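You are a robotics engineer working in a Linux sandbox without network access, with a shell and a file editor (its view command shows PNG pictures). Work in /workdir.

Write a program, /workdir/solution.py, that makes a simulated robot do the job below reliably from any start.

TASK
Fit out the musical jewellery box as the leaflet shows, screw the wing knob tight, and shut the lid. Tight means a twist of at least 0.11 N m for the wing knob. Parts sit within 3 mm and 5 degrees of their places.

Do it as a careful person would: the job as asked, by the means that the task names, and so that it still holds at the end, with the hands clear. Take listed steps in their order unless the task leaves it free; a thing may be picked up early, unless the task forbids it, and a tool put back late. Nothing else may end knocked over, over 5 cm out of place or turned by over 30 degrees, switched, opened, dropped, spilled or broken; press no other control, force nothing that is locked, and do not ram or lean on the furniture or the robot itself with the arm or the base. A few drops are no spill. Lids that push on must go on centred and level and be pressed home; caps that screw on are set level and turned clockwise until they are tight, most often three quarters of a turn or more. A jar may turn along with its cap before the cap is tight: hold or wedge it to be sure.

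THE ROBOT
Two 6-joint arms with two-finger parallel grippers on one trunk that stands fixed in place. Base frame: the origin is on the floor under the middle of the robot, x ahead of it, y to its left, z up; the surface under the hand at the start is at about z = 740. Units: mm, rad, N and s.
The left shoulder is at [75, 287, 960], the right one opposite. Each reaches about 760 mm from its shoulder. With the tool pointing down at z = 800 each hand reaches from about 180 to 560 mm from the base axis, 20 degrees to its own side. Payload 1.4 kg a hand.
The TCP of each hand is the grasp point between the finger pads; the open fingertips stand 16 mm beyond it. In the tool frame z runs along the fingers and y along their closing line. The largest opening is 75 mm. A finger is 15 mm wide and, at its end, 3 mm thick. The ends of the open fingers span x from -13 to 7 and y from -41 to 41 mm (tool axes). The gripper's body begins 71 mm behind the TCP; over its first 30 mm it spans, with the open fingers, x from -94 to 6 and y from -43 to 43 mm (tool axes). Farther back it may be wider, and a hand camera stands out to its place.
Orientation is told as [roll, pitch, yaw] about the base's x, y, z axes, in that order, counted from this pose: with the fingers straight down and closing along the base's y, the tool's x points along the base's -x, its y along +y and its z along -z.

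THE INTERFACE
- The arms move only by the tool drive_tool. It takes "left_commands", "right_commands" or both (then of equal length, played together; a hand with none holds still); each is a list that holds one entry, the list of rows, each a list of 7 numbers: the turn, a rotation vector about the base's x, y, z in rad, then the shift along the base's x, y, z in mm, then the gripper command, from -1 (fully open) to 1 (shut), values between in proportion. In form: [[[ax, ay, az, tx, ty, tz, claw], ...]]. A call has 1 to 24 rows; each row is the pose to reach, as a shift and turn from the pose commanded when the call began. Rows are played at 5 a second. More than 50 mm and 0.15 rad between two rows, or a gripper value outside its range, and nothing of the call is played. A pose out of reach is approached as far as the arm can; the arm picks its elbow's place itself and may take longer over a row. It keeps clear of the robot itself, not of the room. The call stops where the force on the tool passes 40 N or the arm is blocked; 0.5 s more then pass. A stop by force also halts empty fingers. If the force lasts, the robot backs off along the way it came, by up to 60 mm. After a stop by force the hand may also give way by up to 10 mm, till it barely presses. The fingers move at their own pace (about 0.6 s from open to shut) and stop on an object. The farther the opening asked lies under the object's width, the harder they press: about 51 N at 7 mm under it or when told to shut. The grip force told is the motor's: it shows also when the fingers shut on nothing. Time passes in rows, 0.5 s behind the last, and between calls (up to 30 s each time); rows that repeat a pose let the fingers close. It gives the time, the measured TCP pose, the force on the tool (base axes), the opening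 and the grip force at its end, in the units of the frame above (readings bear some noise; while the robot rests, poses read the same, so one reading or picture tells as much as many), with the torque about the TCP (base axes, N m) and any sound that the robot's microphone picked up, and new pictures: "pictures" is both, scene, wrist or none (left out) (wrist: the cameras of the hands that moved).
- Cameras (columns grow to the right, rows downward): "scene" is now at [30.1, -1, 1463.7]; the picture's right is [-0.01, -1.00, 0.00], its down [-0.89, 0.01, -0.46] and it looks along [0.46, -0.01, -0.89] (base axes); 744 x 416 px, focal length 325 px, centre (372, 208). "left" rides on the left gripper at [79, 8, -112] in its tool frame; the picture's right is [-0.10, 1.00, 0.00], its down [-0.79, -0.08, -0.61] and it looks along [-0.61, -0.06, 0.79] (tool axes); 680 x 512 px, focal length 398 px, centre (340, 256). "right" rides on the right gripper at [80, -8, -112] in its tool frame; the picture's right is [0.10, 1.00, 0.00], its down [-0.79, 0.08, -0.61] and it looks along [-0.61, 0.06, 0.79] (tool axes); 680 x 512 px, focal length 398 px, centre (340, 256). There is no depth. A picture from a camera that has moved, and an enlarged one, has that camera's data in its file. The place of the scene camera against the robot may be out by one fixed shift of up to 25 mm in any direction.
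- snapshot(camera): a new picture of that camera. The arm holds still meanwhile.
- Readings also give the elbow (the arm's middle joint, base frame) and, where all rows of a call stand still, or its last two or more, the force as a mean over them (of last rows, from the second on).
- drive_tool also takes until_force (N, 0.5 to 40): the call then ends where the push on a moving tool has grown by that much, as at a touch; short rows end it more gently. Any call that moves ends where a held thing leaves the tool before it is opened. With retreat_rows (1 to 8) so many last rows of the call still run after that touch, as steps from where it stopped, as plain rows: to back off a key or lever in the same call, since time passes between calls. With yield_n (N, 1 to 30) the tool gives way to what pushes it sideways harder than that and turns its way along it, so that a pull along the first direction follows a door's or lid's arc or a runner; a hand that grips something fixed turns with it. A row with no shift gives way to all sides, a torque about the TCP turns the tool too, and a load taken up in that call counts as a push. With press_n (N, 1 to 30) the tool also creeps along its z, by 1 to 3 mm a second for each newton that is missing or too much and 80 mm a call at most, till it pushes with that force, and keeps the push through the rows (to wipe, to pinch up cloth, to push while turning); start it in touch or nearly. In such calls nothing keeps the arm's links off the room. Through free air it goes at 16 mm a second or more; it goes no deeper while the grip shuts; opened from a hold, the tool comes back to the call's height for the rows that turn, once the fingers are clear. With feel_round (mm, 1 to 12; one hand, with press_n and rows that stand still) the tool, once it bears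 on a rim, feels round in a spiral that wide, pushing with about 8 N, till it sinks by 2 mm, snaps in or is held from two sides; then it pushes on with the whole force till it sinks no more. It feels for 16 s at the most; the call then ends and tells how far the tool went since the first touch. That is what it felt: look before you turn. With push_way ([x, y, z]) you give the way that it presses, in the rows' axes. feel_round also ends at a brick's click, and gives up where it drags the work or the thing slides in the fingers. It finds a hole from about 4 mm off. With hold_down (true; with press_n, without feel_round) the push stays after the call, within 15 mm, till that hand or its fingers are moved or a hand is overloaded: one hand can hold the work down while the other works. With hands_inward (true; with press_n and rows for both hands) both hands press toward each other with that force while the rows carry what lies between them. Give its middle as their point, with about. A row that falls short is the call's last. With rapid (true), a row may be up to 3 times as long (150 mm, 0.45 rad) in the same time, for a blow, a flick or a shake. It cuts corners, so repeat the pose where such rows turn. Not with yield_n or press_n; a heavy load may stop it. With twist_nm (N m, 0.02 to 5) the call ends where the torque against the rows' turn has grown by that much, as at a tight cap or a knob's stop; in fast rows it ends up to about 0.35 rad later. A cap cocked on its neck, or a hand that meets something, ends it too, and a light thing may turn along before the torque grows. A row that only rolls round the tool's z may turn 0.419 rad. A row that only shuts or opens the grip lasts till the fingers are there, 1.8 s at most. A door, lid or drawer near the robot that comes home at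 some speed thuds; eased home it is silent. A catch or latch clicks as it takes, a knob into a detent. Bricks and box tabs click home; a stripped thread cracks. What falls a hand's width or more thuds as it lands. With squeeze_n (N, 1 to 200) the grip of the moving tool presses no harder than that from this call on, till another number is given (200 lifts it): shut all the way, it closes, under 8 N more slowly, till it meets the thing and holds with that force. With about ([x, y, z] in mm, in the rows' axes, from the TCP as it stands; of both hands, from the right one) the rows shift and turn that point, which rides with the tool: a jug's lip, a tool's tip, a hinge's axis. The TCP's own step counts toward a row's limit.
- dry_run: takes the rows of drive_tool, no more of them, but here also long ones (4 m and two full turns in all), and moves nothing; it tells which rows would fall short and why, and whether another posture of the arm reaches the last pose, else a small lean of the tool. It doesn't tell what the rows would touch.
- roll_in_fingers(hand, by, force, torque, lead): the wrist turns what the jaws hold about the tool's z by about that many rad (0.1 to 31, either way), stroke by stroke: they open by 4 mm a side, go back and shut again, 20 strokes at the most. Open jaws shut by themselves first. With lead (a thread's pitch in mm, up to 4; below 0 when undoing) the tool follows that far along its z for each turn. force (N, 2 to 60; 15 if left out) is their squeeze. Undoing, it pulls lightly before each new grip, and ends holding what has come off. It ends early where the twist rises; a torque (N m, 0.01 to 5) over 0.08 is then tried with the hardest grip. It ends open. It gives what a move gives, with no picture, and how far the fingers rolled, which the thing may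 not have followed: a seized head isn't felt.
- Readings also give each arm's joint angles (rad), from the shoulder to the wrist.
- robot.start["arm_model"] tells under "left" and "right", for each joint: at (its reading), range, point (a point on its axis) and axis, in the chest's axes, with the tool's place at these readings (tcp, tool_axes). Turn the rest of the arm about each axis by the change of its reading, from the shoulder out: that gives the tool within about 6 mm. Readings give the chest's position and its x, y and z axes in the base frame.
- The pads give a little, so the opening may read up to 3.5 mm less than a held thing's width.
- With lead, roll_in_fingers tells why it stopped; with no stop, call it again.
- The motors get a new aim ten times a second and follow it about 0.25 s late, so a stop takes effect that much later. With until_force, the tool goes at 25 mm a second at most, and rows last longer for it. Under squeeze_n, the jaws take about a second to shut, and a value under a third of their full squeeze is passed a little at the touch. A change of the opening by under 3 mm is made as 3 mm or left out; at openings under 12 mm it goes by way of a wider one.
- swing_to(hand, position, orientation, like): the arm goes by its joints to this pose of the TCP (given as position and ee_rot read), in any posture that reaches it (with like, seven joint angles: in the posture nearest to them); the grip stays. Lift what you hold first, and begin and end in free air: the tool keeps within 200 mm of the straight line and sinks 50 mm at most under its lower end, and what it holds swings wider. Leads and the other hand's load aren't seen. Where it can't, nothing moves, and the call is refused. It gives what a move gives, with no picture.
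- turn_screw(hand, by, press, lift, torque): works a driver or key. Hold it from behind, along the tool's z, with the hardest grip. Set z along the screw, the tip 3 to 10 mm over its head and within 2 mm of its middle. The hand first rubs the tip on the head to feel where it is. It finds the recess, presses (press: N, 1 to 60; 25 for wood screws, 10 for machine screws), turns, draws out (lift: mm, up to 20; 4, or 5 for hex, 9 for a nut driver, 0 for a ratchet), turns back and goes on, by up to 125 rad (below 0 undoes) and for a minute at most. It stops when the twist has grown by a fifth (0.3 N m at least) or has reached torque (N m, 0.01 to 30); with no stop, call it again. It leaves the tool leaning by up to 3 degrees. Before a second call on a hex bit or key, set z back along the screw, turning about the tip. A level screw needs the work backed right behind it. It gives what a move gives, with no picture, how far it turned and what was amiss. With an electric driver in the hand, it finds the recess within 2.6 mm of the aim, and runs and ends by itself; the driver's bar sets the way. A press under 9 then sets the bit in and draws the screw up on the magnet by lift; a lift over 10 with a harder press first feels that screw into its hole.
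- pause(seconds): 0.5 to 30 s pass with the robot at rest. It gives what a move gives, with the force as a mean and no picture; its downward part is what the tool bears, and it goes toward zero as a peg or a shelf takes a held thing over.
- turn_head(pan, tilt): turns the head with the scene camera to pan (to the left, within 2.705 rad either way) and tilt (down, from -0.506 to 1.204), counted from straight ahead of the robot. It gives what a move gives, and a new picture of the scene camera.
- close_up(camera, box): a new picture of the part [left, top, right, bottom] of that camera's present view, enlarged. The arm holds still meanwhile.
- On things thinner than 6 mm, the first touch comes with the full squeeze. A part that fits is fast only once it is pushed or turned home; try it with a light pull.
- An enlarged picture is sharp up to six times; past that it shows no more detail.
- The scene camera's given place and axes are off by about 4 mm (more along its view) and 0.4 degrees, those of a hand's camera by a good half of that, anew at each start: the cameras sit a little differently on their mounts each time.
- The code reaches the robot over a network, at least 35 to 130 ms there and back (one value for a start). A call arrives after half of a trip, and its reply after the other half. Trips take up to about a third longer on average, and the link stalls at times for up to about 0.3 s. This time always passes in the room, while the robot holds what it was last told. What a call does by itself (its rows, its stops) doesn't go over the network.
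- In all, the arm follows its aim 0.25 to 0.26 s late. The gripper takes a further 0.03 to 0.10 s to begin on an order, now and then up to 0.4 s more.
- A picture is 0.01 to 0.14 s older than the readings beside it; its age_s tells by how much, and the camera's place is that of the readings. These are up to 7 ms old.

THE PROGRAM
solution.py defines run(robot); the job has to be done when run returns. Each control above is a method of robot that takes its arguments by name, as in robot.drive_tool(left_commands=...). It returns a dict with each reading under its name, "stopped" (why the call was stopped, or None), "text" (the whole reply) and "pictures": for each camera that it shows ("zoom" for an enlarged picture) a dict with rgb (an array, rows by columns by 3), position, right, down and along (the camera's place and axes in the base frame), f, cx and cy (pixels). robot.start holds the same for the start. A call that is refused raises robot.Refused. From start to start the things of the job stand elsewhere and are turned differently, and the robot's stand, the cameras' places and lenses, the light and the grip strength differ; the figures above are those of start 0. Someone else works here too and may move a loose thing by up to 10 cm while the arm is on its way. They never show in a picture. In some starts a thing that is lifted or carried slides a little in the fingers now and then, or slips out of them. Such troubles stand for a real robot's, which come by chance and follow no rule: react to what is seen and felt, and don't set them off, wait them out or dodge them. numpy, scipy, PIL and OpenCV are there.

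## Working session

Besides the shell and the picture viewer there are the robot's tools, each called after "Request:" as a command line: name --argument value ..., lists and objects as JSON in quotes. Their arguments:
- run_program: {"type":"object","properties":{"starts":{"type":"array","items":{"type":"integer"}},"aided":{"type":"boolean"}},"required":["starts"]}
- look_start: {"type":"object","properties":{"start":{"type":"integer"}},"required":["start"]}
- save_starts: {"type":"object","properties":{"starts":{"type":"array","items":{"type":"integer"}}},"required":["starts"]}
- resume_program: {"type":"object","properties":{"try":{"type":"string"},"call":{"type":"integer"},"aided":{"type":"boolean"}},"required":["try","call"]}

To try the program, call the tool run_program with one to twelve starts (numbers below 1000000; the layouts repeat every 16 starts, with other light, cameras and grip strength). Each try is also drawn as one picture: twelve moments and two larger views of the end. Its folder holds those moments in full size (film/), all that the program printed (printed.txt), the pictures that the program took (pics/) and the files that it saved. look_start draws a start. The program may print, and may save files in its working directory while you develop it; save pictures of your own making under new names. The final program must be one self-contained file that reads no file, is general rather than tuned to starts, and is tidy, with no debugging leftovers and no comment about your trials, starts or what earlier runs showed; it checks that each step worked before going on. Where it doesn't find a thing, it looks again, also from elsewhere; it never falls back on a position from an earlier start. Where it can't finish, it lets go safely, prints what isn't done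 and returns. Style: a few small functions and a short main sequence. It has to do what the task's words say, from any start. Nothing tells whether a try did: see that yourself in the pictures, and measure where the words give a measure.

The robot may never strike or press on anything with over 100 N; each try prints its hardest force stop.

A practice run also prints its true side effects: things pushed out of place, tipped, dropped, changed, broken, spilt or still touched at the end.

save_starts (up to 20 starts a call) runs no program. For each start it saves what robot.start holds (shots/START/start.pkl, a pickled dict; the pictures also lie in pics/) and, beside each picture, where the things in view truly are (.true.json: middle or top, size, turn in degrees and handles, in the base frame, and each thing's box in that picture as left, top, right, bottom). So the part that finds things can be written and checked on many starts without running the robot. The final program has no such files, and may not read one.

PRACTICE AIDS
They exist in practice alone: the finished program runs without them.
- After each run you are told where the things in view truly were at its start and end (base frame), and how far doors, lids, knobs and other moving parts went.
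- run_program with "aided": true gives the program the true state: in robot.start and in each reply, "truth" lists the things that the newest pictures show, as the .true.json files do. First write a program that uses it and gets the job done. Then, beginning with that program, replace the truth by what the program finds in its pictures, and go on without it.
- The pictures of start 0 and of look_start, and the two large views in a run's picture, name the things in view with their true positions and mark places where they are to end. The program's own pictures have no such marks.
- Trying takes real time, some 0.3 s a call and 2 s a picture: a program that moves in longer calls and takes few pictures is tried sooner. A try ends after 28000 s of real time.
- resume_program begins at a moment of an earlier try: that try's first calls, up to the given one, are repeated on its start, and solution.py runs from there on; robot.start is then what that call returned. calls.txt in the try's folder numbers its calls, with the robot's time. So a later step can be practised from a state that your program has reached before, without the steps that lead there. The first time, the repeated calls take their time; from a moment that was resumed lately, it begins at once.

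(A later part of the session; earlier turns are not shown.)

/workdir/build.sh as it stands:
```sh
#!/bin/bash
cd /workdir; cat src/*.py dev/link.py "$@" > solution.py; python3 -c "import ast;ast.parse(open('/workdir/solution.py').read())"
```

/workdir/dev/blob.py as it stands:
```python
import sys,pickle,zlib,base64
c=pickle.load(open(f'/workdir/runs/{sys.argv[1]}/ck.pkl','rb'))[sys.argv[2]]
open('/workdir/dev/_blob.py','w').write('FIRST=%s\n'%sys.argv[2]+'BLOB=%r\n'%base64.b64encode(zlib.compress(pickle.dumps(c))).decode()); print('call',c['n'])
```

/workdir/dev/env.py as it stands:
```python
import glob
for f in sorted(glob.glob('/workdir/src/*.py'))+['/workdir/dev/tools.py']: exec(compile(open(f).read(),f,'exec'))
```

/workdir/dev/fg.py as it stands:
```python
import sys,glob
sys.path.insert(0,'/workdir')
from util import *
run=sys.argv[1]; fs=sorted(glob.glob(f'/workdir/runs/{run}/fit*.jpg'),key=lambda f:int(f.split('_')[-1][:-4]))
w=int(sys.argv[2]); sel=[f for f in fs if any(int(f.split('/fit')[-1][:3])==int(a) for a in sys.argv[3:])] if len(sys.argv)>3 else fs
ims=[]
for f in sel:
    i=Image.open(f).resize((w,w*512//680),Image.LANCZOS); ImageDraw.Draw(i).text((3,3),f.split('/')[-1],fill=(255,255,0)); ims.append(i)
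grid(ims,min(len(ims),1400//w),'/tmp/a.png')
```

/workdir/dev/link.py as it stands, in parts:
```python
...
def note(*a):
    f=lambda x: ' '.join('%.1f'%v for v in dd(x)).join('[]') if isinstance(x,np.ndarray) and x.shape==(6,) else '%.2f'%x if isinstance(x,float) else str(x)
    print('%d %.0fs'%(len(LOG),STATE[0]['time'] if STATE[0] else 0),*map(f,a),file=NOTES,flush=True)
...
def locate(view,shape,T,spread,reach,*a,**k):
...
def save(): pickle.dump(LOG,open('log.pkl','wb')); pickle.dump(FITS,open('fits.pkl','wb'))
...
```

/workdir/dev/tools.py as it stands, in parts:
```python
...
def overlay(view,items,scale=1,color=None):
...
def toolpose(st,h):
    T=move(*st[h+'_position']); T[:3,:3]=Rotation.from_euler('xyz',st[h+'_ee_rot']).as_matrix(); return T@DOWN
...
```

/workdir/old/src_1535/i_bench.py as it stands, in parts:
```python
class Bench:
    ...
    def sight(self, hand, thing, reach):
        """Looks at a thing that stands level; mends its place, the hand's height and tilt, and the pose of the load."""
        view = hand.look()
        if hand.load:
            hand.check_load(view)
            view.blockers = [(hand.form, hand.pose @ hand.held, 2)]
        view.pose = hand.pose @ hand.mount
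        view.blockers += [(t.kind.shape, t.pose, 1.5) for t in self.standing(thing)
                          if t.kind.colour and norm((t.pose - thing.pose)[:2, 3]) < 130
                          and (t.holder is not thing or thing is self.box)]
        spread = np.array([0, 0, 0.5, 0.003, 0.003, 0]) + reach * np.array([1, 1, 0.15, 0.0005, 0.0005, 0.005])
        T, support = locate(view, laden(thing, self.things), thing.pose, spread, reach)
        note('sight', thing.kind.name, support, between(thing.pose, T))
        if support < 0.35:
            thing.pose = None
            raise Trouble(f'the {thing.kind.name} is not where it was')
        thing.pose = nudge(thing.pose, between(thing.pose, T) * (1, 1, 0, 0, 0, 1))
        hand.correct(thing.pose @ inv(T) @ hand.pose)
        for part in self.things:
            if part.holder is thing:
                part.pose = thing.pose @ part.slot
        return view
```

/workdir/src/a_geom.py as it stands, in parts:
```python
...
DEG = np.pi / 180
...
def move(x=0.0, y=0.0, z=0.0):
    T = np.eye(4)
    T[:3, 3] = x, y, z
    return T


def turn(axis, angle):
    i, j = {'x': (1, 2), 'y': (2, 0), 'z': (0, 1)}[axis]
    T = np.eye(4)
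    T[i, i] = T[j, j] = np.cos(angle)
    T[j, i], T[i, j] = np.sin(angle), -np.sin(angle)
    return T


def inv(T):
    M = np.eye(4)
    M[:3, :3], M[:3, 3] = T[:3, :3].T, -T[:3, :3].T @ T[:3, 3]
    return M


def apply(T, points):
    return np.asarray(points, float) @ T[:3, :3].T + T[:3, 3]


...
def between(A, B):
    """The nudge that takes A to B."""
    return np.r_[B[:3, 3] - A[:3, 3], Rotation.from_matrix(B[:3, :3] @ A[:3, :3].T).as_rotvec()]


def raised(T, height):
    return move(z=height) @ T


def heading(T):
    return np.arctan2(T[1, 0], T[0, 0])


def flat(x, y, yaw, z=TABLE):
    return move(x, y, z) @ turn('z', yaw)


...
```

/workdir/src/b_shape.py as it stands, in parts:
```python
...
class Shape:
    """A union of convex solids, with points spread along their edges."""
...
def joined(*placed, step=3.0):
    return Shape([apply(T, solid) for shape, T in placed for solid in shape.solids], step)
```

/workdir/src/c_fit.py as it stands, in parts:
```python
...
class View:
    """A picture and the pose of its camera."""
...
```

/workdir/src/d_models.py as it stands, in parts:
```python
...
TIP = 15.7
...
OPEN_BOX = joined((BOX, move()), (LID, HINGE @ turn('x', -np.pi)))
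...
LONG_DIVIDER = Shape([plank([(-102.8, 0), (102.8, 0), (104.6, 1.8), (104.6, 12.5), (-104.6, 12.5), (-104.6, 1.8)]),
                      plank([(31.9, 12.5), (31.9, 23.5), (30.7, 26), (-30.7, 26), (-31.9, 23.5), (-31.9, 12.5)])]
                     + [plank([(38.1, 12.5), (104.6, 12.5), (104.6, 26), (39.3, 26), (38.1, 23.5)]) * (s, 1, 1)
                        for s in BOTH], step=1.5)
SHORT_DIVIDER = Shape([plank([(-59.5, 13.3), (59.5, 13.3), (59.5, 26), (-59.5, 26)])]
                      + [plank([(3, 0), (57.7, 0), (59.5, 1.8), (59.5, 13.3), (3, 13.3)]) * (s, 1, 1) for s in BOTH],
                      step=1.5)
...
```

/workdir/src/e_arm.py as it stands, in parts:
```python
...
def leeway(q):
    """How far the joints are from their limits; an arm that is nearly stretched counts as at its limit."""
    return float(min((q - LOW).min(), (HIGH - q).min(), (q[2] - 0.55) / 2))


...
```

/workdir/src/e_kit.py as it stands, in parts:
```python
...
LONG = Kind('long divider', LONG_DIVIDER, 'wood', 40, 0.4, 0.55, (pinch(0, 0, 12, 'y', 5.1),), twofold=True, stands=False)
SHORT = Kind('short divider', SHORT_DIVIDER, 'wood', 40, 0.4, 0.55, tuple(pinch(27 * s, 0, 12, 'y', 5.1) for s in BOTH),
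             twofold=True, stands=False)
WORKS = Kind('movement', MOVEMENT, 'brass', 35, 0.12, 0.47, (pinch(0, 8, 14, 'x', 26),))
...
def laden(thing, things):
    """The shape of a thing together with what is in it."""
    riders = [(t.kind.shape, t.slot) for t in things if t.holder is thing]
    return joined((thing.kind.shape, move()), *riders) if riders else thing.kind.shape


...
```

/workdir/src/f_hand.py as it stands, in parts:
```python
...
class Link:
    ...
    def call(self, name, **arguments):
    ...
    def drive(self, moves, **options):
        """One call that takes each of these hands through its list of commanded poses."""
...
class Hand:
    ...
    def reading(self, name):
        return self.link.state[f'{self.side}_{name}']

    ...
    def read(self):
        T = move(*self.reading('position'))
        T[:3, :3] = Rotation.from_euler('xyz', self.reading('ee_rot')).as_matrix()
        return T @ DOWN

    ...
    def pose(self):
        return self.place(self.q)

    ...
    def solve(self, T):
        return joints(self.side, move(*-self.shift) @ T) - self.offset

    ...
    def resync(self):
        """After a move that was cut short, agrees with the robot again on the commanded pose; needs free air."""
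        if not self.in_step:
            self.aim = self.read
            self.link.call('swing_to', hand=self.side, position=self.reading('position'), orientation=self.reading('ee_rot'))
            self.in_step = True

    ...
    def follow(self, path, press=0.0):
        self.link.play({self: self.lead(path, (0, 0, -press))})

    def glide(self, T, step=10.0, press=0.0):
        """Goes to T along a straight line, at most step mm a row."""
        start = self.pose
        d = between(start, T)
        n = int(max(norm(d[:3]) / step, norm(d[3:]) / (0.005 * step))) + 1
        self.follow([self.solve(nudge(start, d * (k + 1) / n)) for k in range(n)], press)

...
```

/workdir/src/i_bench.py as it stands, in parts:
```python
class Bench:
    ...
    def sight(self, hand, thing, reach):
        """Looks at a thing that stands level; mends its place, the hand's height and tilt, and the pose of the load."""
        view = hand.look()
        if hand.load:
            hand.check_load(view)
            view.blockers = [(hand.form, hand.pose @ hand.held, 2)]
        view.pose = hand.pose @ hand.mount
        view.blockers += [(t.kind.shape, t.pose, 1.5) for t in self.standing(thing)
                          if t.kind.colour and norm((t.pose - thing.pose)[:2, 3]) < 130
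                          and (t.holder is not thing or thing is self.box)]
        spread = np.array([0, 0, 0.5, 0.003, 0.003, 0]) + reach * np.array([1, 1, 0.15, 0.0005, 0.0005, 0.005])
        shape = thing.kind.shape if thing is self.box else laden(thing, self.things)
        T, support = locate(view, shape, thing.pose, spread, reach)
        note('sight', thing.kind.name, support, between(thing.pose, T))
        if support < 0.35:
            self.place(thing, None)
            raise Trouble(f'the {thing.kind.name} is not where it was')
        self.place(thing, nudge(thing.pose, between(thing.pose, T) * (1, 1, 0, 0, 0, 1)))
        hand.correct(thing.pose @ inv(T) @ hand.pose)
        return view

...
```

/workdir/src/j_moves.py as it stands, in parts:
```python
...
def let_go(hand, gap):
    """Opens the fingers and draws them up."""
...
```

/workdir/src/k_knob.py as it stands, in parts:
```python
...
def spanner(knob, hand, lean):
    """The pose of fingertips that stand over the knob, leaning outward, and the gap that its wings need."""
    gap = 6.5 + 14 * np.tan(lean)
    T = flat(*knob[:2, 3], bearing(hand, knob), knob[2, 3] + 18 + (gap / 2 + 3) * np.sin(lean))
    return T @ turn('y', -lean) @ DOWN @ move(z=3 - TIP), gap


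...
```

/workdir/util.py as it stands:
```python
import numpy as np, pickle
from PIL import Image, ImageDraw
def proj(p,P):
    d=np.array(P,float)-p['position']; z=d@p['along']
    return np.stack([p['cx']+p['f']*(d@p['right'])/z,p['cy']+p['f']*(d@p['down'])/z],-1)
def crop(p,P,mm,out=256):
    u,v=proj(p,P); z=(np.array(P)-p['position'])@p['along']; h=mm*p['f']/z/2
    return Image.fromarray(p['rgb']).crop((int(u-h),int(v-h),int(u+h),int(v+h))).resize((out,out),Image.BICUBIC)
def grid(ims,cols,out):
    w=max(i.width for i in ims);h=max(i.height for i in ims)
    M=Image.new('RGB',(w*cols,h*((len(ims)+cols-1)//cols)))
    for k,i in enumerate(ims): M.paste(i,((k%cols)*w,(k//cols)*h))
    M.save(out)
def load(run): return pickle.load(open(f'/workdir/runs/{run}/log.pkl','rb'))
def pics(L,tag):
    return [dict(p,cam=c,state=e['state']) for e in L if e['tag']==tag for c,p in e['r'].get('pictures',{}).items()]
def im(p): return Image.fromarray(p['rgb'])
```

```bash
cd /workdir && python3 dev/jl.py 030_start2 540 556; python3 dev/fg.py 030_start2 680 555
```

```text
r 540 4 daim [-30.8 -40.3  79.4 -39.   -1.9 362.1] dq [-31.5 -42.4  76.4 -36.6   2.4 364.2] tens [ -6.3  -7.2  14.3 -15.   -2.5  21.1] [4.1 3.4 3.6]
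r 541 4 daim [-23.4 -58.5 114.6 -55.9  -0.6 369.4] dq [-24.3 -67.  124.9 -61.7  -0.6 374.1] tens [-5.4  1.3  4.  -9.2 -2.6 16.4] [3.  1.3 2.4]
r 542 4 daim [-12.3 -65.6 127.4 -61.6   0.9 380.5] dq [ -9.6 -57.3 110.6 -47.1  -2.8 371.6] tens [ -8.1  -6.9  20.7 -23.8   1.1  25.3] [4.1 1.9 3. ]
r 543 4 daim [ 12.8 -63.4 121.7 -58.3   2.5 394.5] dq [  7.  -66.9 127.2 -64.6  -1.4 396.5] tens [ -2.2  -3.4  15.2 -17.5   5.   23.3] [2.8 1.6 1.5]
r 544 1 daim [  2.2   3.4 -15.2  17.5  -5.  -23.3] dq [-0.4  1.2 -2.5  4.5 -2.   6.6] tens [ 0.4 -1.2  2.5 -4.5  2.  -6.6] [0.6 0.7 1.5]
r 545 1 daim [0. 0. 0. 0. 0. 0.] dq [ 0.2  0.2 -0.4  0.3 -0.3 -1.8] tens [ 0.3 -1.4  2.9 -4.7  2.2 -4.8] [2.2 0.5 0. ]
r 546 24 daim [  179.9   107.8  -197.9    84.1    22.8 -2960.7] dq [  175.6   132.5  -223.5   119.7    26.2 -2940.4] tens [  4.6 -26.1  28.6 -40.4  -1.2 -25.1] [5.1 2.7 2.4]
r 547 3 daim [ -6.8  -0.    0.    0.  -14.1   0. ] dq [ -2.1  -3.7   6.8  -5.7  -3.6 -15.6] tens [ -0.1 -22.4  21.8 -34.6 -11.7  -9.4] [3.9 3.  0.8]
r 548 1 daim [0. 0. 0. 0. 0. 0.] dq [-0.1 -2.3  0.5 -8.3 -3.4 -2.1] tens [ -0.1 -20.   21.3 -26.3  -8.3  -7.3] [3.6 3.1 0.7]
r 549 1 daim [0. 0. 0. 0. 0. 0.] dq [-0.3  0.8 -1.1  1.3 -0.5 -0.3] tens [  0.2 -20.8  22.4 -27.6  -7.9  -7. ] [3.6 3.  0.5]
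r 550 5 daim [ -24.8   92.1 -152.5   84.1    5.4  396. ] dq [ -20.3   58.9 -118.4   62.5    2.9  352.2] tens [ -4.3  12.4 -11.7  -6.1  -5.4  36.8] [-4.3 -4.3 -0.9]
r 551 4 daim [-29.1  46.6 -91.6  44.9  -3.7 363.7] dq [-26.4  44.9 -86.7  41.2   0.3 351. ] tens [ -7.   14.1 -16.6  -2.3  -9.3  49.6] [-3.  -4.2  0. ]
r 552 1 daim [  7.  -14.1  16.6   2.3   9.3 -49.6] dq [ 1.6  2.5 -5.9  5.1  1.   1.5] tens [-1.6 -2.5  5.9 -5.1 -1.  -1.5] [-1.  -0.7 -0.7]
r 553 1 daim [0. 0. 0. 0. 0. 0.] dq [ 0.9 -1.   0.2  0.8 -0.1 -1.1] tens [-2.5 -1.6  5.7 -5.9 -0.9 -0.4] [-0.1  0.7  0.8]
r 554 5 daim [  2.5 -40.4 -92.  115.5   0.9   0.4] dq [  0.   -7.1 -79.3 109.7  -0.1  -1. ] tens [ -0.  -34.9  -7.   -0.    0.1   1. ] [ 0.2 -0.8 -2.3]
```

View /tmp/a.png

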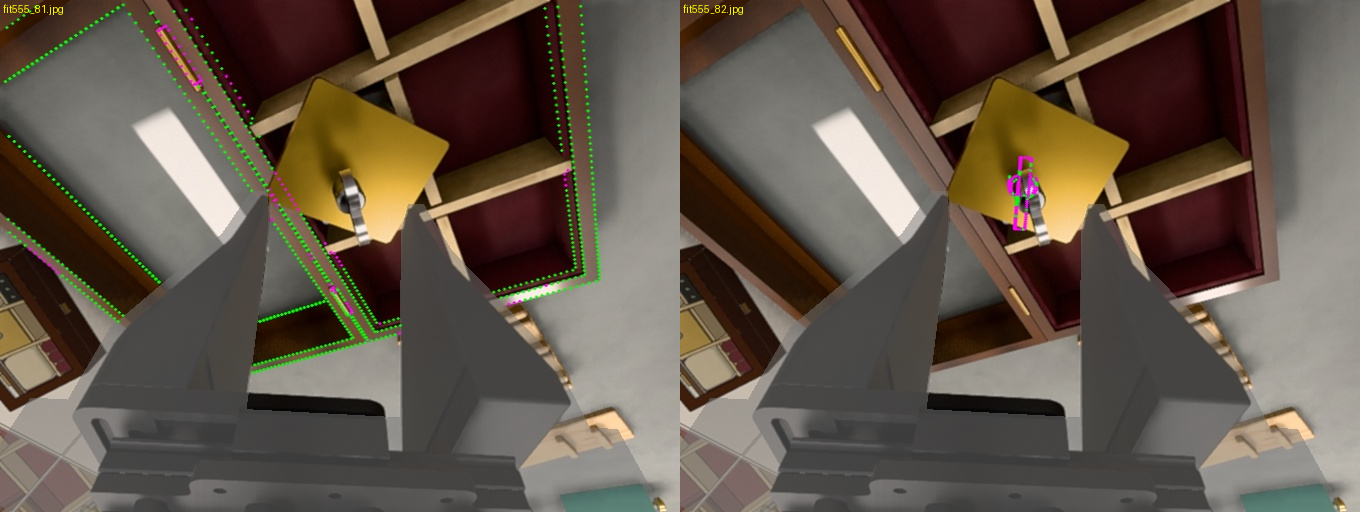

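```bash
cd /workdir && cat > /tmp/q.py <<'E'
exec(open('/workdir/dev/env.py').read())
np.set_printoptions(suppress=True,precision=2,linewidth=200)
run,a,b,h=sys.argv[1],int(sys.argv[2]),int(sys.argv[3]),sys.argv[4]
L=pickle.load(open(f'/workdir/runs/{run}/log.pkl','rb'))
for n in range(a,b+1):
    c=L[n-1]; r=c['r']
    if 'left_position' in r:
        T=toolpose(r,h); print(n,len(c['kw'].get(h+'_commands',[[]])[0]),apply(T,(0,0,TIP)).round(1),'roll %.0f'%(heading(T)/DEG),'gap',r[h+'_finger_gap'],'gf',r[h+'_finger_force'],r[h+'_contact_force'],r[h+'_torque'],r.get('sound') or '',(r['stopped'] or '')[:60])
E
cp /tmp/q.py dev/tr.py; python3 dev/tr.py 030_start2 516 555 right
```

```text
516 1 [459.8 -29.5 797.5] roll 104 gap 11.2 gf 22.4 [1.5, 0.5, 1.3] [-0.09, 0.0, -0.03]  
517 1 [459.7 -29.5 797.4] roll 104 gap 50.1 gf 0.0 [0.9, 0.3, 0.3] [-0.01, 0.04, 0.01]  
518 24 [456.2 -34.  786.2] roll -77 gap 50.1 gf 0.0 [4.0, 4.4, 1.2] [-0.03, 0.07, -0.03]  
519 3 [457.5 -34.7 786.3] roll -76 gap 50.1 gf 0.1 [3.1, 2.4, -0.7] [-0.03, 0.01, -0.05]  
520 1 [459.  -33.4 787.2] roll -76 gap 10.9 gf 20.6 [3.8, 3.1, 0.6] [-0.09, -0.05, 0.01]  
521 1 [459.  -33.5 787.1] roll -76 gap 10.9 gf 20.1 [2.1, 2.0, -0.4] [-0.03, 0.02, -0.04]  
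522 5 [459.4 -33.4 792.6] roll -99 gap 10.9 gf 20.3 [-4.5, -4.5, -1.6] [-0.02, -0.05, 0.04]  
523 4 [459.1 -34.5 792.1] roll -121 gap 10.9 gf 20.3 [-5.3, -3.1, -1.3] [-0.02, -0.01, 0.06]  
524 4 [458.6 -34.4 792.1] roll -144 gap 10.9 gf 20.4 [-6.5, -4.0, -1.2] [0.02, -0.03, 0.03]  
525 4 [459.2 -33.4 792. ] roll -166 gap 10.9 gf 20.7 [5.3, 3.5, 1.8] [-0.13, 0.06, 0.05]  
526 4 [459.5 -33.1 791.7] roll 171 gap 10.9 gf 20.5 [4.4, 2.8, 1.5] [-0.08, -0.03, 0.04]  
527 4 [459.6 -32.9 792.1] roll 149 gap 10.9 gf 20.3 [4.0, 2.0, 1.6] [0.04, -0.04, 0.02]  
528 4 [459.8 -32.8 793.6] roll 127 gap 10.9 gf 19.9 [3.6, 1.8, 2.3] [0.0, 0.02, 0.06]  
529 4 [458.8 -30.8 794.5] roll 105 gap 10.9 gf 20.4 [3.5, 1.2, 0.4] [0.05, 0.01, 0.06]  
530 1 [458.5 -30.7 794.2] roll 104 gap 10.9 gf 20.2 [1.0, -0.5, 0.5] [0.02, -0.02, 0.02]  
531 1 [458.4 -30.6 794.1] roll 104 gap 50.1 gf 0.1 [1.0, 0.1, -0.1] [-0.01, 0.06, -0.03]  
532 24 [455.8 -34.2 788.3] roll -77 gap 50.1 gf 0.1 [3.4, 3.0, 0.3] [-0.04, 0.03, -0.05]  
533 3 [461.3 -31.4 792.4] roll -76 gap 50.1 gf 0.1 [-0.6, -0.2, -1.6] [-0.09, 0.02, -0.03]  
534 1 [459.9 -31.8 792.4] roll -76 gap 11.2 gf 20.1 [-1.1, -1.6, -0.2] [-0.02, -0.03, -0.01]  
535 1 [460.  -31.8 792.5] roll -76 gap 11.2 gf 20.1 [1.8, 0.9, -0.9] [-0.06, 0.04, -0.02]  
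536 5 [457.2 -32.5 790.7] roll -98 gap 11.2 gf 19.6 [-7.1, -3.5, -0.6] [-0.04, -0.02, 0.08]  
537 4 [457.5 -32.5 791.2] roll -121 gap 11.2 gf 20.2 [-6.3, -4.8, -1.6] [-0.02, -0.04, 0.05]  
538 4 [457.7 -32.6 792.3] roll -144 gap 11.2 gf 20.0 [-7.7, -4.4, -1.2] [0.01, 0.0, 0.05]  
539 4 [460.8 -30.7 794. ] roll -166 gap 11.2 gf 19.8 [3.1, 1.8, 1.8] [-0.05, -0.07, 0.05]  
540 4 [462.2 -31.7 796.4] roll 171 gap 11.2 gf 19.8 [4.1, 3.4, 3.6] [-0.13, 0.01, 0.04]  
541 4 [462.3 -32.6 798.6] roll 149 gap 11.2 gf 19.9 [3.0, 1.3, 2.4] [-0.12, -0.03, 0.07]  
542 4 [461.6 -31.4 799.7] roll 127 gap 11.2 gf 19.5 [4.1, 1.9, 3.0] [-0.14, -0.02, 0.02]  
543 4 [460.2 -28.9 800.8] roll 105 gap 11.2 gf 19.8 [2.8, 1.6, 1.5] [-0.08, 0.02, 0.06]  
544 1 [460.  -28.8 800.9] roll 104 gap 11.2 gf 20.2 [0.6, 0.7, 1.5] [-0.08, -0.03, -0.05]  
545 1 [459.9 -28.7 800.9] roll 105 gap 50.1 gf 0.0 [2.2, 0.5, 0.0] [0.0, 0.05, -0.01]  
546 24 [456.5 -34.5 789.1] roll -77 gap 50.1 gf 0.3 [5.1, 2.7, 2.4] [-0.04, 0.03, -0.07]  
547 3 [457.2 -34.7 789.1] roll -76 gap 50.1 gf 0.2 [3.9, 3.0, 0.8] [-0.05, 0.02, -0.05]  
548 1 [458.8 -32.8 790. ] roll -76 gap 11.2 gf 25.6 [3.6, 3.1, 0.7] [-0.09, 0.01, -0.03]  
549 1 [458.8 -32.9 789.9] roll -76 gap 11.2 gf 24.4 [3.6, 3.0, 0.5] [-0.09, 0.0, -0.03]  
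550 5 [459.3 -34.4 790.7] roll -97 gap 11.2 gf 25.1 [-4.3, -4.3, -0.9] [-0.06, 0.02, 0.17]  
551 4 [459.3 -34.6 790.4] roll -119 gap 11.2 gf 25.3 [-3.0, -4.2, 0.0] [-0.04, -0.01, 0.32]  
552 1 [459.  -34.  790.7] roll -119 gap 11.2 gf 24.9 [-1.0, -0.7, -0.7] [0.04, -0.01, 0.08]  
553 1 [458.7 -33.7 791.1] roll -119 gap 50.1 gf 0.0 [-0.1, 0.7, 0.8] [0.03, -0.03, -0.06]  
554 5 [455.9 -35.7 814.5] roll -119 gap 50.1 gf 0.0 [0.2, -0.8, -2.3] [0.04, -0.04, 0.03]  
```

```bash
cd /workdir && cat > dev/rf.py <<'E'
exec(open('/workdir/dev/env.py').read())
np.set_printoptions(suppress=True,precision=1,linewidth=200)
def dd(d): return np.r_[d[:3],d[3:]/DEG].round(1)
def fits(run): return pickle.load(open(f'/workdir/runs/{run}/fits.pkl','rb'))
def view_of(f):
    rgb=cv2.imdecode(f['rgb'],1); v=View(dict(rgb=rgb,f=f['f'],cx=f['centre'][0]+.5,cy=f['centre'][1]+.5,position=(0,0,0),right=(1,0,0),down=(0,1,0),along=(0,0,1)))
    v.pose=f['pose']; v.mask=np.unpackbits(f['mask'])[:v.mask.size].reshape(v.mask.shape)>0; v.blockers=[(Shape(s,50),M,m) for s,M,m in f['blockers']]
    return v
def isa(solids,shape): return len(solids)==len(shape.solids) and np.allclose(solids[0].shape,shape.solids[0].shape) and np.allclose(solids[0],shape.solids[0])
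E
cat > /tmp/q.py <<'E'
exec(open('/workdir/dev/rf.py').read())
for run,ns in (('030_start2',(190,229,231,255,257,279,281,363)),('030_start7',range(205,271)),('030_start9',(423,425,437))):
  for k,f in enumerate(fits(run)):
    if f['n'] in ns and isa(f['solids'],OPEN_BOX):
        v=view_of(f); riders=[]; bl=[]
        for s,M,m in v.blockers:
            if m==1.5 and (isa(s.solids,LONG_DIVIDER) or isa(s.solids,SHORT_DIVIDER)): riders.append((s,inv(f['T'])@M))
            else: bl.append((s,M,m))
        v.blockers=bl; S=joined((OPEN_BOX,move()),*riders)
        T,sup=locate(v,S,f['T'],f['spread'],f['reach']); P=move(0,37.5,41)
        print(run,f['n'],len(riders),'old %.2f'%f['out'][1],dd(between(f['T']@P,f['out'][0]@P)),'new %.2f'%sup,dd(between(f['T']@P,T@P)))
        if f['n'] in (231,257): overlay(v,[(S,T)]).save(f'/tmp/o{f["n"]}.png')
grid([Image.open(f'/tmp/o{n}.png') for n in (231,257)],2,'/tmp/a.png')
E
python3 /tmp/q.py
```

```text
030_start2 190 3 old 0.71 [-0.6  1.2 -0.1  0.3  0.   0.1] new 0.69 [-1.1  1.6  0.1  0.   0.1  0. ]
030_start2 229 3 old 0.60 [ -0.7 -10.8   0.2  -0.8  -0.4   0.3] new 0.64 [-7.1 -4.6  5.1 -1.6  0.2 -0.5]
030_start2 231 3 old 0.59 [-0.3 -1.3  0.8 -0.2  0.1 -0.1] new 0.42 [-2.8 -2.1  0.8  0.1 -0.2 -0.2]
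030_start2 255 3 old 0.58 [ 0.9  2.8 -0.7 -0.1 -0.1  0.2] new 0.64 [-5.4  8.1  4.6 -0.6  0.5 -0.6]
030_start2 257 3 old 0.60 [ 1.7  0.1  1.8 -0.1 -0.1  0.1] new 0.43 [ 0.  -0.7  1.8  0.2 -0.3  0.1]
030_start2 279 3 old 0.65 [-6.8  4.7  3.1 -0.1  0.8 -0.7] new 0.64 [-7.6  5.5  3.4 -0.5  0.8 -1. ]
030_start2 281 3 old 0.66 [ 1.1 -0.6  1.  -0.1 -0.   0.1] new 0.63 [-0.1  0.4  1.2 -0.5 -0.1 -0.2]
030_start2 363 3 old 0.75 [-0.2  0.7  0.3 -0.1 -0.2  0.1] new 0.70 [-0.2  0.8  0.5 -0.2 -0.1  0. ]
030_start7 208 3 old 0.60 [-3.1 -6.  -0.7 -0.5 -0.5  1.1] new 0.73 [-8.8 -0.4  4.2 -1.2  0.2  0.3]
030_start7 210 3 old 0.62 [-2.  -1.8  0.7 -0.2  0.1 -0.3] new 0.48 [ 0.8 -0.3  1.4 -0.6  0.7 -1. ]
030_start7 235 3 old 0.61 [ 1.6  1.8 -0.7  0.  -0.   0.1] new 0.73 [-4.3  6.8  4.6 -0.6  0.7 -0.6]
030_start7 237 3 old 0.63 [1.2 0.9 0.6 0.  0.  0. ] new 0.71 [-5.   6.   5.  -0.5  0.6 -0.6]
030_start7 262 3 old 0.72 [-6.5  4.1  4.3 -0.4  0.7 -0.5] new 0.72 [-6.6  4.7  4.4 -0.7  0.7 -0.7]
030_start7 264 3 old 0.76 [ 1.2 -0.6  1.1 -0.1 -0.1 -0. ] new 0.73 [ 0.6  0.3  1.1 -0.5 -0.2 -0.2]
030_start9 423 3 old 0.83 [ 0.1  0.5 -1.4  0.  -0.1  0.1] new 0.79 [ 0.1  0.5 -1.3 -0.  -0.1  0.1]
030_start9 425 3 old 0.81 [ 0.8 -1.3 -0.3  0.2 -0.1 -0.3] new 0.78 [ 0.7 -1.3 -0.3  0.2 -0.1 -0.3]
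030_start9 437 3 old 0.83 [ 0.2 -0.   1.   0.   0.4  0.1] new 0.79 [0.2 0.1 1.  0.  0.4 0.1]
```

View /tmp/a.png

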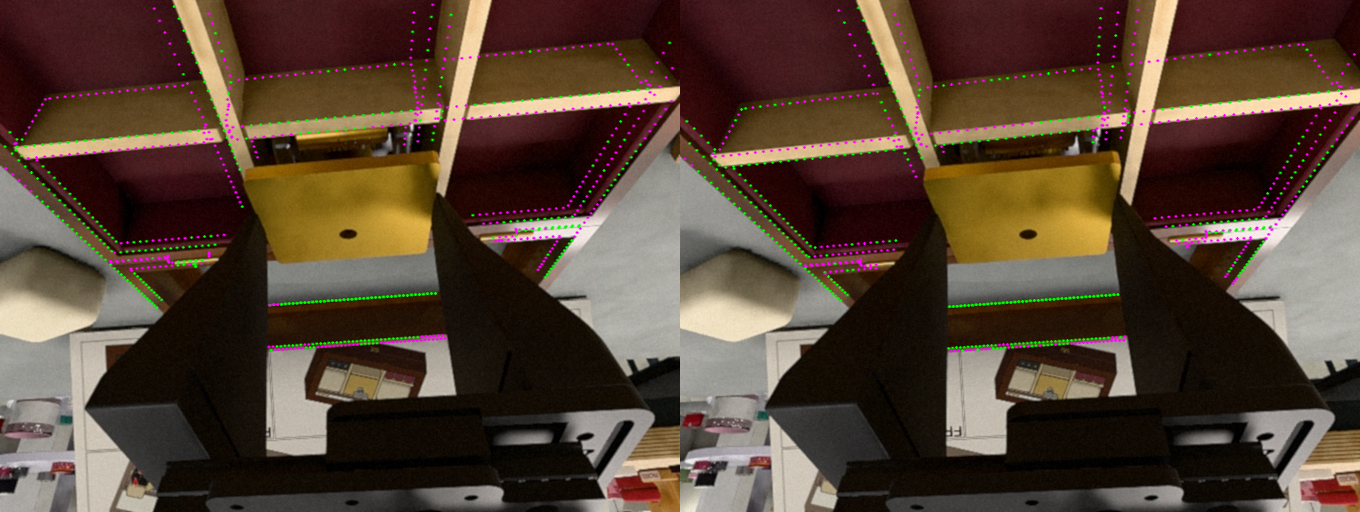

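```bash
cd /workdir && python3 - <<'E'
import re
def sub(f,a,b,n=1):
    s=open(f).read(); assert s.count(a)>=1,(f,a); open(f,'w').write(s.replace(a,b) if n==0 else s.replace(a,b,n))
sub('src/e_kit.py','''    """The shape of a thing together with what is in it."""
    riders = [(t.kind.shape, t.slot) for t in things if t.holder is thing]''','''    """The shape of a thing together with the dividers that are in it."""
    riders = [(t.kind.shape, t.slot) for t in things if t.holder is thing and t.kind in (LONG, SHORT)]''')
sub('src/i_bench.py','''                          and (t.holder is not thing or thing is self.box)]''','''                          and not (t.holder is thing and t.kind in (LONG, SHORT))]''')
sub('src/i_bench.py','''        shape = thing.kind.shape if thing is self.box else laden(thing, self.things)
        T, support = locate(view, shape, thing.pose, spread, reach)''','''        T, support = locate(view, laden(thing, self.things), thing.pose, spread, reach)''')
sub('src/k_knob.py','gap = 6.5 + 14 * np.tan(lean)','gap = 14.5 + 8 * np.tan(lean)')
E
cat > dev/ed.py <<'E'
def sub(f,a,b):
    f='/workdir/src/'+f if '/' not in f else f
    s=open(f).read(); assert s.count(a)==1,(f,s.count(a),a); open(f,'w').write(s.replace(a,b))
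def redo(f,name,new):
    """replaces a def/class (top level or method) by new text"""
    import re
    f='/workdir/src/'+f; L=open(f).read().split('\n'); idx=[i for i,l in enumerate(L) if re.match(r'\s*(def|class) %s\b'%name,l)]
    i=min(idx,key=lambda i:len(L[i])-len(L[i].lstrip())); ind=len(L[i])-len(L[i].lstrip()); j=i+1
    while j<len(L) and (not L[j].strip() or len(L[j])-len(L[j].lstrip())>ind): j+=1
    while not L[j-1].strip(): j-=1
    L[i:j]=new.strip('\n').split('\n') if new.strip() else []
    open(f,'w').write('\n'.join(L))
E
cat > dev/e15.py <<'E'
def feel(hand,n=9,width=5):
    t0=hand.link.state['time']
    r=hand.link.call('drive_tool',**{f'{hand.side}_commands':[[[0]*6+[hand.claw]]*2]},press_n=n,feel_round=width,push_way=[0,0,-1])
    note('feel %.0fs'%(r['time']-t0),{k:v for k,v in r.items() if k not in('text','pictures','truth') and not k.startswith(('left_','right_','chest','head','time'))},hand.reading('contact_force'))
    return r
def bring_in(bench, hold):
    hand, thing, kind = hold.hand, hold.hand.load, hold.hand.load.kind
    seat = inv(bench.box.pose) @ hold.place
    def tool(height): return raised(bench.box.pose @ seat @ inv(hand.held), height)
    bench.reach(hand, tool(0))
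    offs=[(2.5,0),(0,-2.5),(-2,2),(0,0)] if not(kind is SHORT and seat[0,3]<0) and kind is not WORKS else [(2,2)]
    for k,(x,y) in enumerate(offs):
        for height, reach in ((kind.entry + 24, 15), (kind.entry + 9, 4))[k>0:]:
            hand.glide(tool(height)); hand.resync()
            bench.sight(hand, bench.box, reach)
        hand.glide(move(x,y)@tool(kind.entry + 3), 3)
        note('over',(x,y),between(tool(kind.entry), hand.pose))
        aim=hand.aim
        r=feel(hand)
        if k==0 and kind is SHORT: note(r['text'])
        note('after',between(tool(0), hand.pose))
        hand.aim,hand.in_step=hand.read,False
        hand.link.drive({hand:[hand.aim]*2})
        note('rest',between(tool(0), hand.pose),hand.reading('contact_force'))
    if kind.twist:
        hand.follow(list(takewhile(lambda q: leeway(q) > 0.02, (hand.solve(hand.pose@hand.held@turn('z',-a)@inv(hand.held)) for a in np.radians(range(0, 181, 6))))), 3)
        seat = flat(*seat[:2, 3], heading(inv(bench.box.pose) @ hand.pose @ hand.held), seat[2, 3])
    thing.holder, thing.slot, thing.pose = bench.box, seat, bench.box.pose @ seat
    let_go(hand, hold.gap); hand.resync()
_run=run
def run(robot): _run(robot,last=7)
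E
python3 dev/blob.py 030_start9 1; ./build.sh dev/_blob.py dev/e15.py
```

```text
call 67
```

Request:
resume_program --try "030_start9" --call 67 --aided true

```text
start 9: the program ran to its end; ended at 589 s after 241 calls; force stops 0; side effects: none; picture: runs/031_start9/film.png
truly, at the start (base frame, mm): jewellery box middle [402.0, -138.0, 757.0], turned -87.0 degrees; long divider middle [436.0, 115.0, 761.0], turned -8.0 degrees; short divider middle [429.0, 70.0, 761.0], turned -8.0 degrees; short divider middle [423.0, 26.0, 761.0], turned -8.0 degrees; music movement middle [486.0, -312.0, 757.0], turned -30.0 degrees; movement cover middle [368.0, 257.0, 756.0], turned -21.0 degrees; ring roll middle [201.0, -333.0, 757.0], turned -124.0 degrees; ring roll middle [252.0, -196.0, 757.0], turned -133.0 degrees; ring roll middle [598.0, -456.0, 757.0], turned 160.0 degrees; watch pillow middle [420.0, -424.0, 757.0], turned -152.0 degrees; watch pillow middle [285.0, -492.0, 757.0], turned 51.0 degrees; earring pad middle [486.0, -519.0, 755.0], turned 17.0 degrees; wing knob middle [505.0, 180.0, 746.0], turned -67.0 degrees; divider rack middle [429.0, 70.0, 748.0], turned -98.0 degrees; parts rest middle [391.0, 248.0, 747.0], turned -21.0 degrees; jewellery box glass lid middle [536.0, -130.0, 753.0], turned to 180.0 degrees (shut 0.0, open 180.0)
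truly, at the end (base frame, mm): jewellery box middle [395.0, -162.0, 757.0], turned -82.0 degrees; long divider middle [485.0, -165.0, 772.0], turned -129.0 degrees; short divider middle [545.0, -147.0, 759.0], turned -65.0 degrees; short divider middle [471.0, -184.0, 799.0], turned -19.0 degrees; music movement middle [424.0, -158.0, 763.0], turned -82.0 degrees; movement cover middle [328.0, 151.0, 742.0], turned -120.0 degrees; ring roll middle [201.0, -333.0, 757.0], turned -124.0 degrees; ring roll middle [252.0, -196.0, 757.0], turned -133.0 degrees; ring roll middle [598.0, -456.0, 757.0], turned 160.0 degrees; watch pillow middle [420.0, -424.0, 757.0], turned -152.0 degrees; watch pillow middle [285.0, -492.0, 757.0], turned 51.0 degrees; earring pad middle [486.0, -519.0, 755.0], turned 17.0 degrees; wing knob middle [505.0, 180.0, 746.0], turned -67.0 degrees; card drawer middle [338.0, 515.0, 755.0], turned -94.0 degrees; card drawer middle [338.0, 404.0, 755.0], turned -87.0 degrees; ring pad middle [470.0, 515.0, 751.0], turned -93.0 degrees
truly, parts that move: jewellery box glass lid turns from 0 (shut) to 180 (open) degrees: 180 at the start, 180 to 180 on the way, 180 at the end
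a move was cut short: stopped in row 5 (right hand): the held thing left the tool; the commanded pose is now the measured one
no hand can move the cover
no hand can move the cover
no hand can move the cover
the box is not where it was
the box is not where it was
the box is not where it was
left: ['fit the cover', 'fit the wing knob', 'screw the wing knob tight']
```

```bash
cd /workdir; cut -c1-900 runs/031_start9/notes.txt | grep -v 'CHECKP\| way ' | head -90
```

```text
0 0s STEP fit the short divider
7 141s sight rack 0.59 [-3.0 2.8 -0.5 0.4 0.2 -0.1]
9 144s sight short divider 0.74 [-3.3 2.5 1.1 -0.0 -0.4 0.2]
14 150s seize 4.10 5.10
17 154s held 0.60 [-0.7 0.1 0.2 0.1 -0.3 0.0]
20 159s held 0.76 [0.3 -0.1 -0.3 0.4 0.2 0.0]
20 159s sight box 0.68 [-0.2 3.0 -1.9 -0.2 0.2 -0.4]
22 162s held 0.80 [-0.1 -0.1 -0.3 0.2 -0.2 -0.0]
22 162s sight box 0.66 [-0.8 1.9 -0.0 0.0 -0.1 0.2]
23 165s over (2.5, 0) [2.8 -0.2 4.2 -0.1 -0.0 0.0]
23 172s STOPPED stopped in row 2 (right hand): it sank and bears again, or is held from two sides; the commanded pose is now the measured one
24 172s feel 7s {'stopped': 'stopped in row 2 (right hand): it sank and bears again, or is held from two sides; the commanded pose is now the measured one', "right joints allow a turn about the tool's z of": [1.745, -2.443], 'the right tool went since the first touch': [2.5, 0.1, -18.0], 'stopped in row 2 (right hand)': 'it sank and bears again, or is held from two sides; the commanded pose is now the measured one'} [-2.7, -0.1, 3.3]
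24 172s time: 171.9
left_position: [169.7, 496.1, 973.2]
left_ee_rot: [-0.03, -0.417, 0.955]
left_contact_force: [0.2, 0.5, -0.5]
left_mean force: [0.79, 1.07, 0.55]
left_torque: [-0.04, 0.0, -0.02]
left_finger_gap: 11.9
left_finger_force: 0.0
left_joint angles: [-1.1, -0.401, 0.0, 2.18, 0.953, 1.482, -0.133]
left_elbow: [22.1, 225.8, 1203.1]
right_position: [383.0, -170.7, 784.6]
right_ee_rot: [0.026, -0.375, 0.103]
right_contact_force: [-2.7, -0.1, 3.3]
right_mean force: [-2.52, -1.09, 7.55]
right_torque: [0.05, -0.46, -0.02]
right_finger_gap: 4.1
right_finger_force: 59.5
right_joint angles: [0.384, 0.4, 0.0, 2.199, 0.175, 1.648, 0.264]
right_elbow: [173.9, -253.8, 1202.9]
right joints allow a turn about the tool's z of: [1.745, -2.443]
the right tool went since the first touch: [2.5, 0.1, -18.0]
chest position: [-0.1, 0.2, 960.1]
chest axes: [[1.0, 0.0, 0.0002], [0.0, 1.0, 0.0], [-0.0002, 0.0, 1.0]]
head pan, tilt: [0.002, 1.0]
stopped in row 2 (right hand): it sank and bears again, or is held from two sides; the commanded pose is now the measured one
24 172s after [8.8 0.9 10.1 2.2 -10.2 0.8]
25 173s rest [8.9 0.9 10.3 2.2 -10.4 0.8] [-1.7, -0.7, 2.2]
28 175s held 0.79 [-1.6 0.0 -0.2 0.2 -3.1 -0.0]
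28 175s sight box 0.66 [0.9 -1.8 0.3 -0.1 0.0 -0.2]
29 179s over (0, -2.5) [-1.8 -2.7 3.2 0.0 -0.1 0.1]
30 197s feel 18s {'stopped': None, "right joints allow a turn about the tool's z of": [1.92, -2.269], 'the right tool went since the first touch': [0.5, 0.7, -0.7]} [0.2, 0.9, 8.5]
30 197s after [-2.0 -3.2 25.7 1.5 1.7 2.1]
31 198s rest [-1.9 -3.3 25.6 1.6 1.7 2.3] [0.4, 1.0, 10.2]
34 200s held 0.77 [-0.2 0.0 -0.2 0.1 -0.2 -0.1]
34 200s sight box 0.67 [-0.5 1.1 -0.3 -0.1 -0.0 0.3]
35 203s over (-2, 2) [-2.4 -1.1 1.9 -0.5 0.5 -0.0]
36 221s feel 18s {'stopped': None, "right joints allow a turn about the tool's z of": [1.92, -2.443], 'the right tool went since the first touch': [0.8, -0.6, -0.4]} [1.7, 3.1, 12.6]
36 221s after [-0.5 -4.8 26.1 1.6 0.9 -0.6]
37 222s rest [-0.5 -4.9 26.1 1.6 0.9 -0.6] [1.5, 2.4, 12.6]
40 224s held 0.78 [0.1 -0.0 -0.2 -0.0 0.1 0.0]
40 224s sight box 0.67 [0.1 0.1 0.0 -0.1 0.0 -0.0]
41 227s over (0, 0) [0.7 -0.3 3.4 0.1 -0.0 -0.2]
41 234s STOPPED stopped in row 2 (right hand): it sank and bears again, or is held from two sides; the commanded pose is now the measured one
42 234s feel 7s {'stopped': 'stopped in row 2 (right hand): it sank and bears again, or is held from two sides; the commanded pose is now the measured one', "right joints allow a turn about the tool's z of": [1.745, -2.443], 'the right tool went since the first touch': [-1.8, -1.0, -17.5], 'stopped in row 2 (right hand)': 'it sank and bears again, or is held from two sides; the commanded pose is now the measured one'} [-0.2, 0.5, 3.1]
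42 234s after [6.7 1.4 8.6 1.0 -9.0 0.4]
43 235s rest [6.7 1.5 8.7 1.0 -9.0 0.4] [0.0, -0.6, 1.4]
49 240s sight box 0.65 [1.0 -0.3 0.8 0.0 -0.0 -0.3]
49 240s inspect short divider 0.62 [1.4 -4.3 1.5 1.5 0.3 0.9]
50 240s TRUTH short divider [33.5  8.3 35. ] 1 {'tilt': 14, 'foot_top_z': [748.0, 802.0]}
50 240s STEP fit the short divider
54 251s sight rack 0.62 [-3.4 1.4 1.3 0.4 0.6 -0.3]
56 253s sight short divider 0.62 [-1.2 1.0 -0.3 -0.0 -0.2 0.3]
61 259s seize 4.10 5.10
64 263s held 0.59 [1.4 0.2 -0.1 0.2 0.0 -0.1]
67 268s held 0.71 [0.7 0.1 -0.3 0.2 0.4 -0.1]
67 268s sight box 0.64 [-1.5 0.2 -0.6 -0.4 -0.2 -0.2]
69 272s held 0.77 [-0.4 -0.2 -0.2 0.2 -0.4 0.1]
69 272s sight box 0.61 [-1.0 1.7 -0.2 -0.1 -0.0 0.2]
70 275s over (2, 2) [2.6 0.5 2.3 -0.1 0.2 -0.3]
71 293s feel 18s {'stopped': None, "right joints allow a turn about the tool's z of": [1.571, -2.618], 'the right tool went since the first touch': [0.9, -0.8, -1.6]} [0.3, 2.4, 7.4]
71 293s time: 293.2
left_position: [169.5, 496.2, 973.3]
left_ee_rot: [-0.03, -0.417, 0.957]
left_contact_force: [-0.5, -0.1, 0.2]
left_mean force: [0.04, 0.02, -0.07]
left_torque: [0.01, 0.01, -0.01]
left_finger_gap: 11.9
left_finger_force: 0.1
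left_joint angles: [-1.101, -0.403, 0.0, 2.182, 0.953, 1.482, -0.133]
left_elbow: [22.1, 225.8, 1203.1]
right_position: [379.9, -97.9, 799.5]
right_ee_rot: [0.077, -0.473, 0.071]
right_contact_force: [0.3, 2.4, 7.4]
right_mean force: [-1.33, -1.16, 9.12]
right_torque: [0.06, -0.11, -0.02]
right_finger_gap: 4.1
right_finger_force: 59.0
right_joint angles: [0.581, 0.394, 0.0, 2.157, 0.136, 1.726, 0.456]
```

```bash
cd /workdir && for f in dev/e2.py dev/e3.py dev/e5.py dev/e6.py dev/e7.py dev/e8.py; do echo "## $f"; cut -c1-220 $f | head -24; done | head -120
```

```text
## dev/e2.py
def run(robot):
    D=Dev(robot); h='right'; rec=[]
    try:
        p=np.array([400.,-200,860]); R=oriy(0)
        r=D.call('swing_to',hand=h,position=list(p),orientation=[0,0,0]); print(r['text'][-300:])
        def note(tag): rec.append((tag,D.r['time'],p.copy(),R.copy(),*D.pose(h),D.r[h+'_contact_force']))
        note('swing')
        for k in range(4): D.call('pause',seconds=1); note('pause')
        for ax in (2,0,1):
            for st,n in ((-2,10),(2,20),(-2,10)) if ax==2 else ((-1,7),(1,14),(-1,7)):
                for k in range(n):
                    d=np.zeros(3); d[ax]=st; D.rel(h,d); p=p+d; note('xyz'[ax])
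            D.call('pause',seconds=3); note('pause')
        for ax in (0,1,2):
            for st,n in ((-.01,5),(.01,10),(-.01,5)):
                for k in range(n):
                    w=np.zeros(3); w[ax]=st; D.rel(h,[0,0,0],w); R=Rot.from_rotvec(w).as_matrix()@R; note('r'+'xyz'[ax])
        rng=np.random.default_rng(0)
        for k in range(24):
            t=np.array([400.,-200,860])+rng.uniform(-1,1,3)*[60,100,30]; Rt=oriy(rng.uniform(-40,40),rng.uniform(-15,5),rng.uniform(-8,8))
            D.rel(h,t-p,Rot.from_matrix(Rt@R.T).as_rotvec(),step=20,hold=2); p,R=t,Rt; note('rand')
            q=ik(h,p,R); rows=[]
            for a in (1,-.8,.64,-.5,.38,-.28,.2,-.13,.08,-.04,0):
                pp,RR=fk(h,q+a*np.array([.02,.04,.04,.04,.04,.05]))
## dev/e3.py
def run(robot):
    D=Dev(robot)
    try:
        def sw(h,p,R):
            e=Rot.from_matrix(R@R0).as_euler('xyz')
            try: D.call('swing_to',hand=h,position=[float(x) for x in p],orientation=[float(x) for x in e])
            except robot.Refused as x: print('refused',p,x); return False
            D.call('pause',seconds=0.5); return True
        def zoomat(P,w,tag):
            p=D.snap('scene'); u,v=proj(p,P); hh=w*416/744
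            u=np.clip(u,w,744-w); v=np.clip(v,hh,416-hh); D.zoom('scene',[u-w,v-hh,u+w,v+hh],tag)
        sw('left',[200,480,1000],oriy(0))
        D.call('turn_head',pan=0,tilt=0.95)
        for k,R in enumerate([rot('z',1.2)@rot('y',np.pi/2)@rot('z',a) for a in (0,1.57,-1.57,0.8,-0.8)]):
            P=np.array([400,80,1020.])
            if sw('right',P,R):
                zoomat(P-R[:,2]*90-R[:,0]*10,150,'grip%d'%k); zoomat(P-R[:,2]*25,62,'grip%d'%k)
        sw('right',[200,-500,1000],oriy(0))
        zoomat([500,-55,760],95,'box_scene')
        rng=np.random.default_rng(1)
        for h in ('right','left'):
            n=0
            while n<14:
                R=oriy(rng.uniform(-100,100),rng.uniform(-25,15),rng.uniform(-20,20)); P=np.array([440,-55,850])+rng.uniform(-1,1,3)*[70,80,30]
## dev/e5.py
def run(robot):
    R=Rec(robot); rec=[]
    try:
        a=A(R,'right')
        T=flat(430,-120,.2,850)@DOWN; a.go(T); q0=joints('right',T)
        seq=np.r_[np.arange(0,1.6,.08),np.arange(1.6,-1.6,-.08),np.arange(-1.6,1.3,.08),[1.3]*4,[-.5,-.6,-.7,-.8,-.9,.5,.6,.7,.8,.9,1,1.1,1.2,0,0,0,0,-1.2,-1.2,0,0,1.2,1.2,0,0,-1.2,1.2,-1.2,1.2,-1.1,1.1,-1,1,-.9,.9,-.8,.
        for s in seq:
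            a.play([q0+s*SLACK]); rec.append((s,a.q()-q0,np.delete(R.state['right_joint angles'],2)-q0,between(T,a.read())))
    finally: R.save(); pickle.dump(rec,open('rec.pkl','wb'))
## dev/e6.py
CAM={'left':np.array([79,8,-112.]),'right':np.array([80,-8,-112.])}
def zoom_on(L,h,pic,P,mm):
    v=View(pic); c=v.project(np.array(P,float)); w=mm*v.f/norm(v.eye-P)/2; w=min(max(w,57),335); hh=w*512/680
    c=np.clip(c,(w,hh),(680-w,512-hh))
    L.call('close_up',camera=h,box=[float(x) for x in (c[0]-w,c[1]-hh,c[0]+w,c[1]+hh)])
def run(robot):
    L=Link(robot)
    try:
        H={s:Hand(L,s) for s in ('left','right')}
        jobs=[('right','mov',(434,-292,757),110,40),('right','pillow',(287,-101,757),120,45),('right','roll',(295,-402,757),100,40),('right','pad',(579,-244,755),120,50),
              ('left','knob',(509,225,746),55,40),('left','cover',(365,345,756),170,55),('left','rack',(344,158,761),290,95)]
        H['left'].sweep(flat(250,400,0,1000)@DOWN)
        for h,tag,P,mm,up in jobs:
            a=H[h]; P=np.array(P,float); k=0
            if tag=='knob': H['right'].sweep(flat(250,-450,0,1000)@DOWN)
            for yaw,pitch in ((-115,0),(-70,20),(-25,0),(0,-25),(20,25),(65,0),(110,20),(150,10),(-150,10)):
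                T=flat(P[0],P[1],yaw*DEG,P[2])@turn('y',-pitch*DEG)@move(z=up+18)@DOWN
                if tag=='rack': T=T@move(50)
                if leeway(joints(h,T))<0.03: continue
                L.tag=None
                if k==0:
                    a.sweep(raised(a.pose,50)); a.sweep(raised(T,50))
                a.sweep(T); L.call('pause',seconds=.5); k+=1
                pic=L.call('snapshot',camera=h)['pictures'][h]; L.tag=tag; zoom_on(L,h,pic,P,mm)
## dev/e7.py
def run(robot):
    L=Link(robot)
    try:
        H={s:Hand(L,s) for s in ('left','right')}
        for h,a in H.items():
            a.sweep(flat(180,-520*SIDE[h],-0.9*SIDE[h],980)@turn('y',-.45)@DOWN)
        r=L.call('turn_head',pan=0,tilt=1.0); L.tag='tile'
        v=View(r['pictures']['scene'])
        for x0,x1 in ((150,330),(330,560),(560,860)):
            uv=v.project(np.array([(x,y,z) for x in (x0,x1) for y in (-680,480) for z in (740,780)],float))
        uv=v.project(np.array([(x,y,740) for x in (170,860) for y in (-680,480)],float))
        lo,hi=np.maximum(uv.min(0),0),np.minimum(uv.max(0),v.size)
        n=np.ceil((hi-lo)/(v.size*v.f/1250-2)).astype(int); cell=((hi-lo)/n/v.size).max()*v.size+2; print(v.f,lo,hi,n,cell)
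        for u in np.linspace(lo[0],hi[0]-cell[0],n[0]):
            for w in np.linspace(lo[1],hi[1]-cell[1],n[1]):
                L.call('close_up',camera='scene',box=[u,w,u+cell[0],w+cell[1]])
        truth=r['truth']['things'] if isinstance(r['truth'],dict) else r['truth']
        b=[t for t in truth if t['name']=='jewellery box'][0]; B=flat(*b['centre'][:2],b['yaw']*DEG)
        for h,a in H.items():
            L.tag='park_'+h; L.call('snapshot',camera=h); k=0; home=a.pose
            c=B[:3,3]; out=np.arctan2(c[1]+300*SIDE[h],c[0]-60)
            for yaw,up in ((0,150),(-60,90),(60,90)):
                for pitch in (0,15,30,40):
                    T=flat(c[0],c[1],out,740+up)@turn('y',-pitch*DEG)@turn('z',yaw*DEG)@DOWN
## dev/e8.py
def run(robot):
    L=Link(robot)
    try:
        H={s:Hand(L,s) for s in ('left','right')}
        a=H['right']; a.sweep(flat(180,-520,-0.9,980)@turn('y',-.45)@DOWN)
        a=H['left']
        for roll in (0,90,-90):
            T=flat(480,-60,-0.75,960)@turn('y',-80*DEG)@turn('z',roll*DEG)@DOWN
            print(joints('left',T),leeway(joints('left',T)))
```

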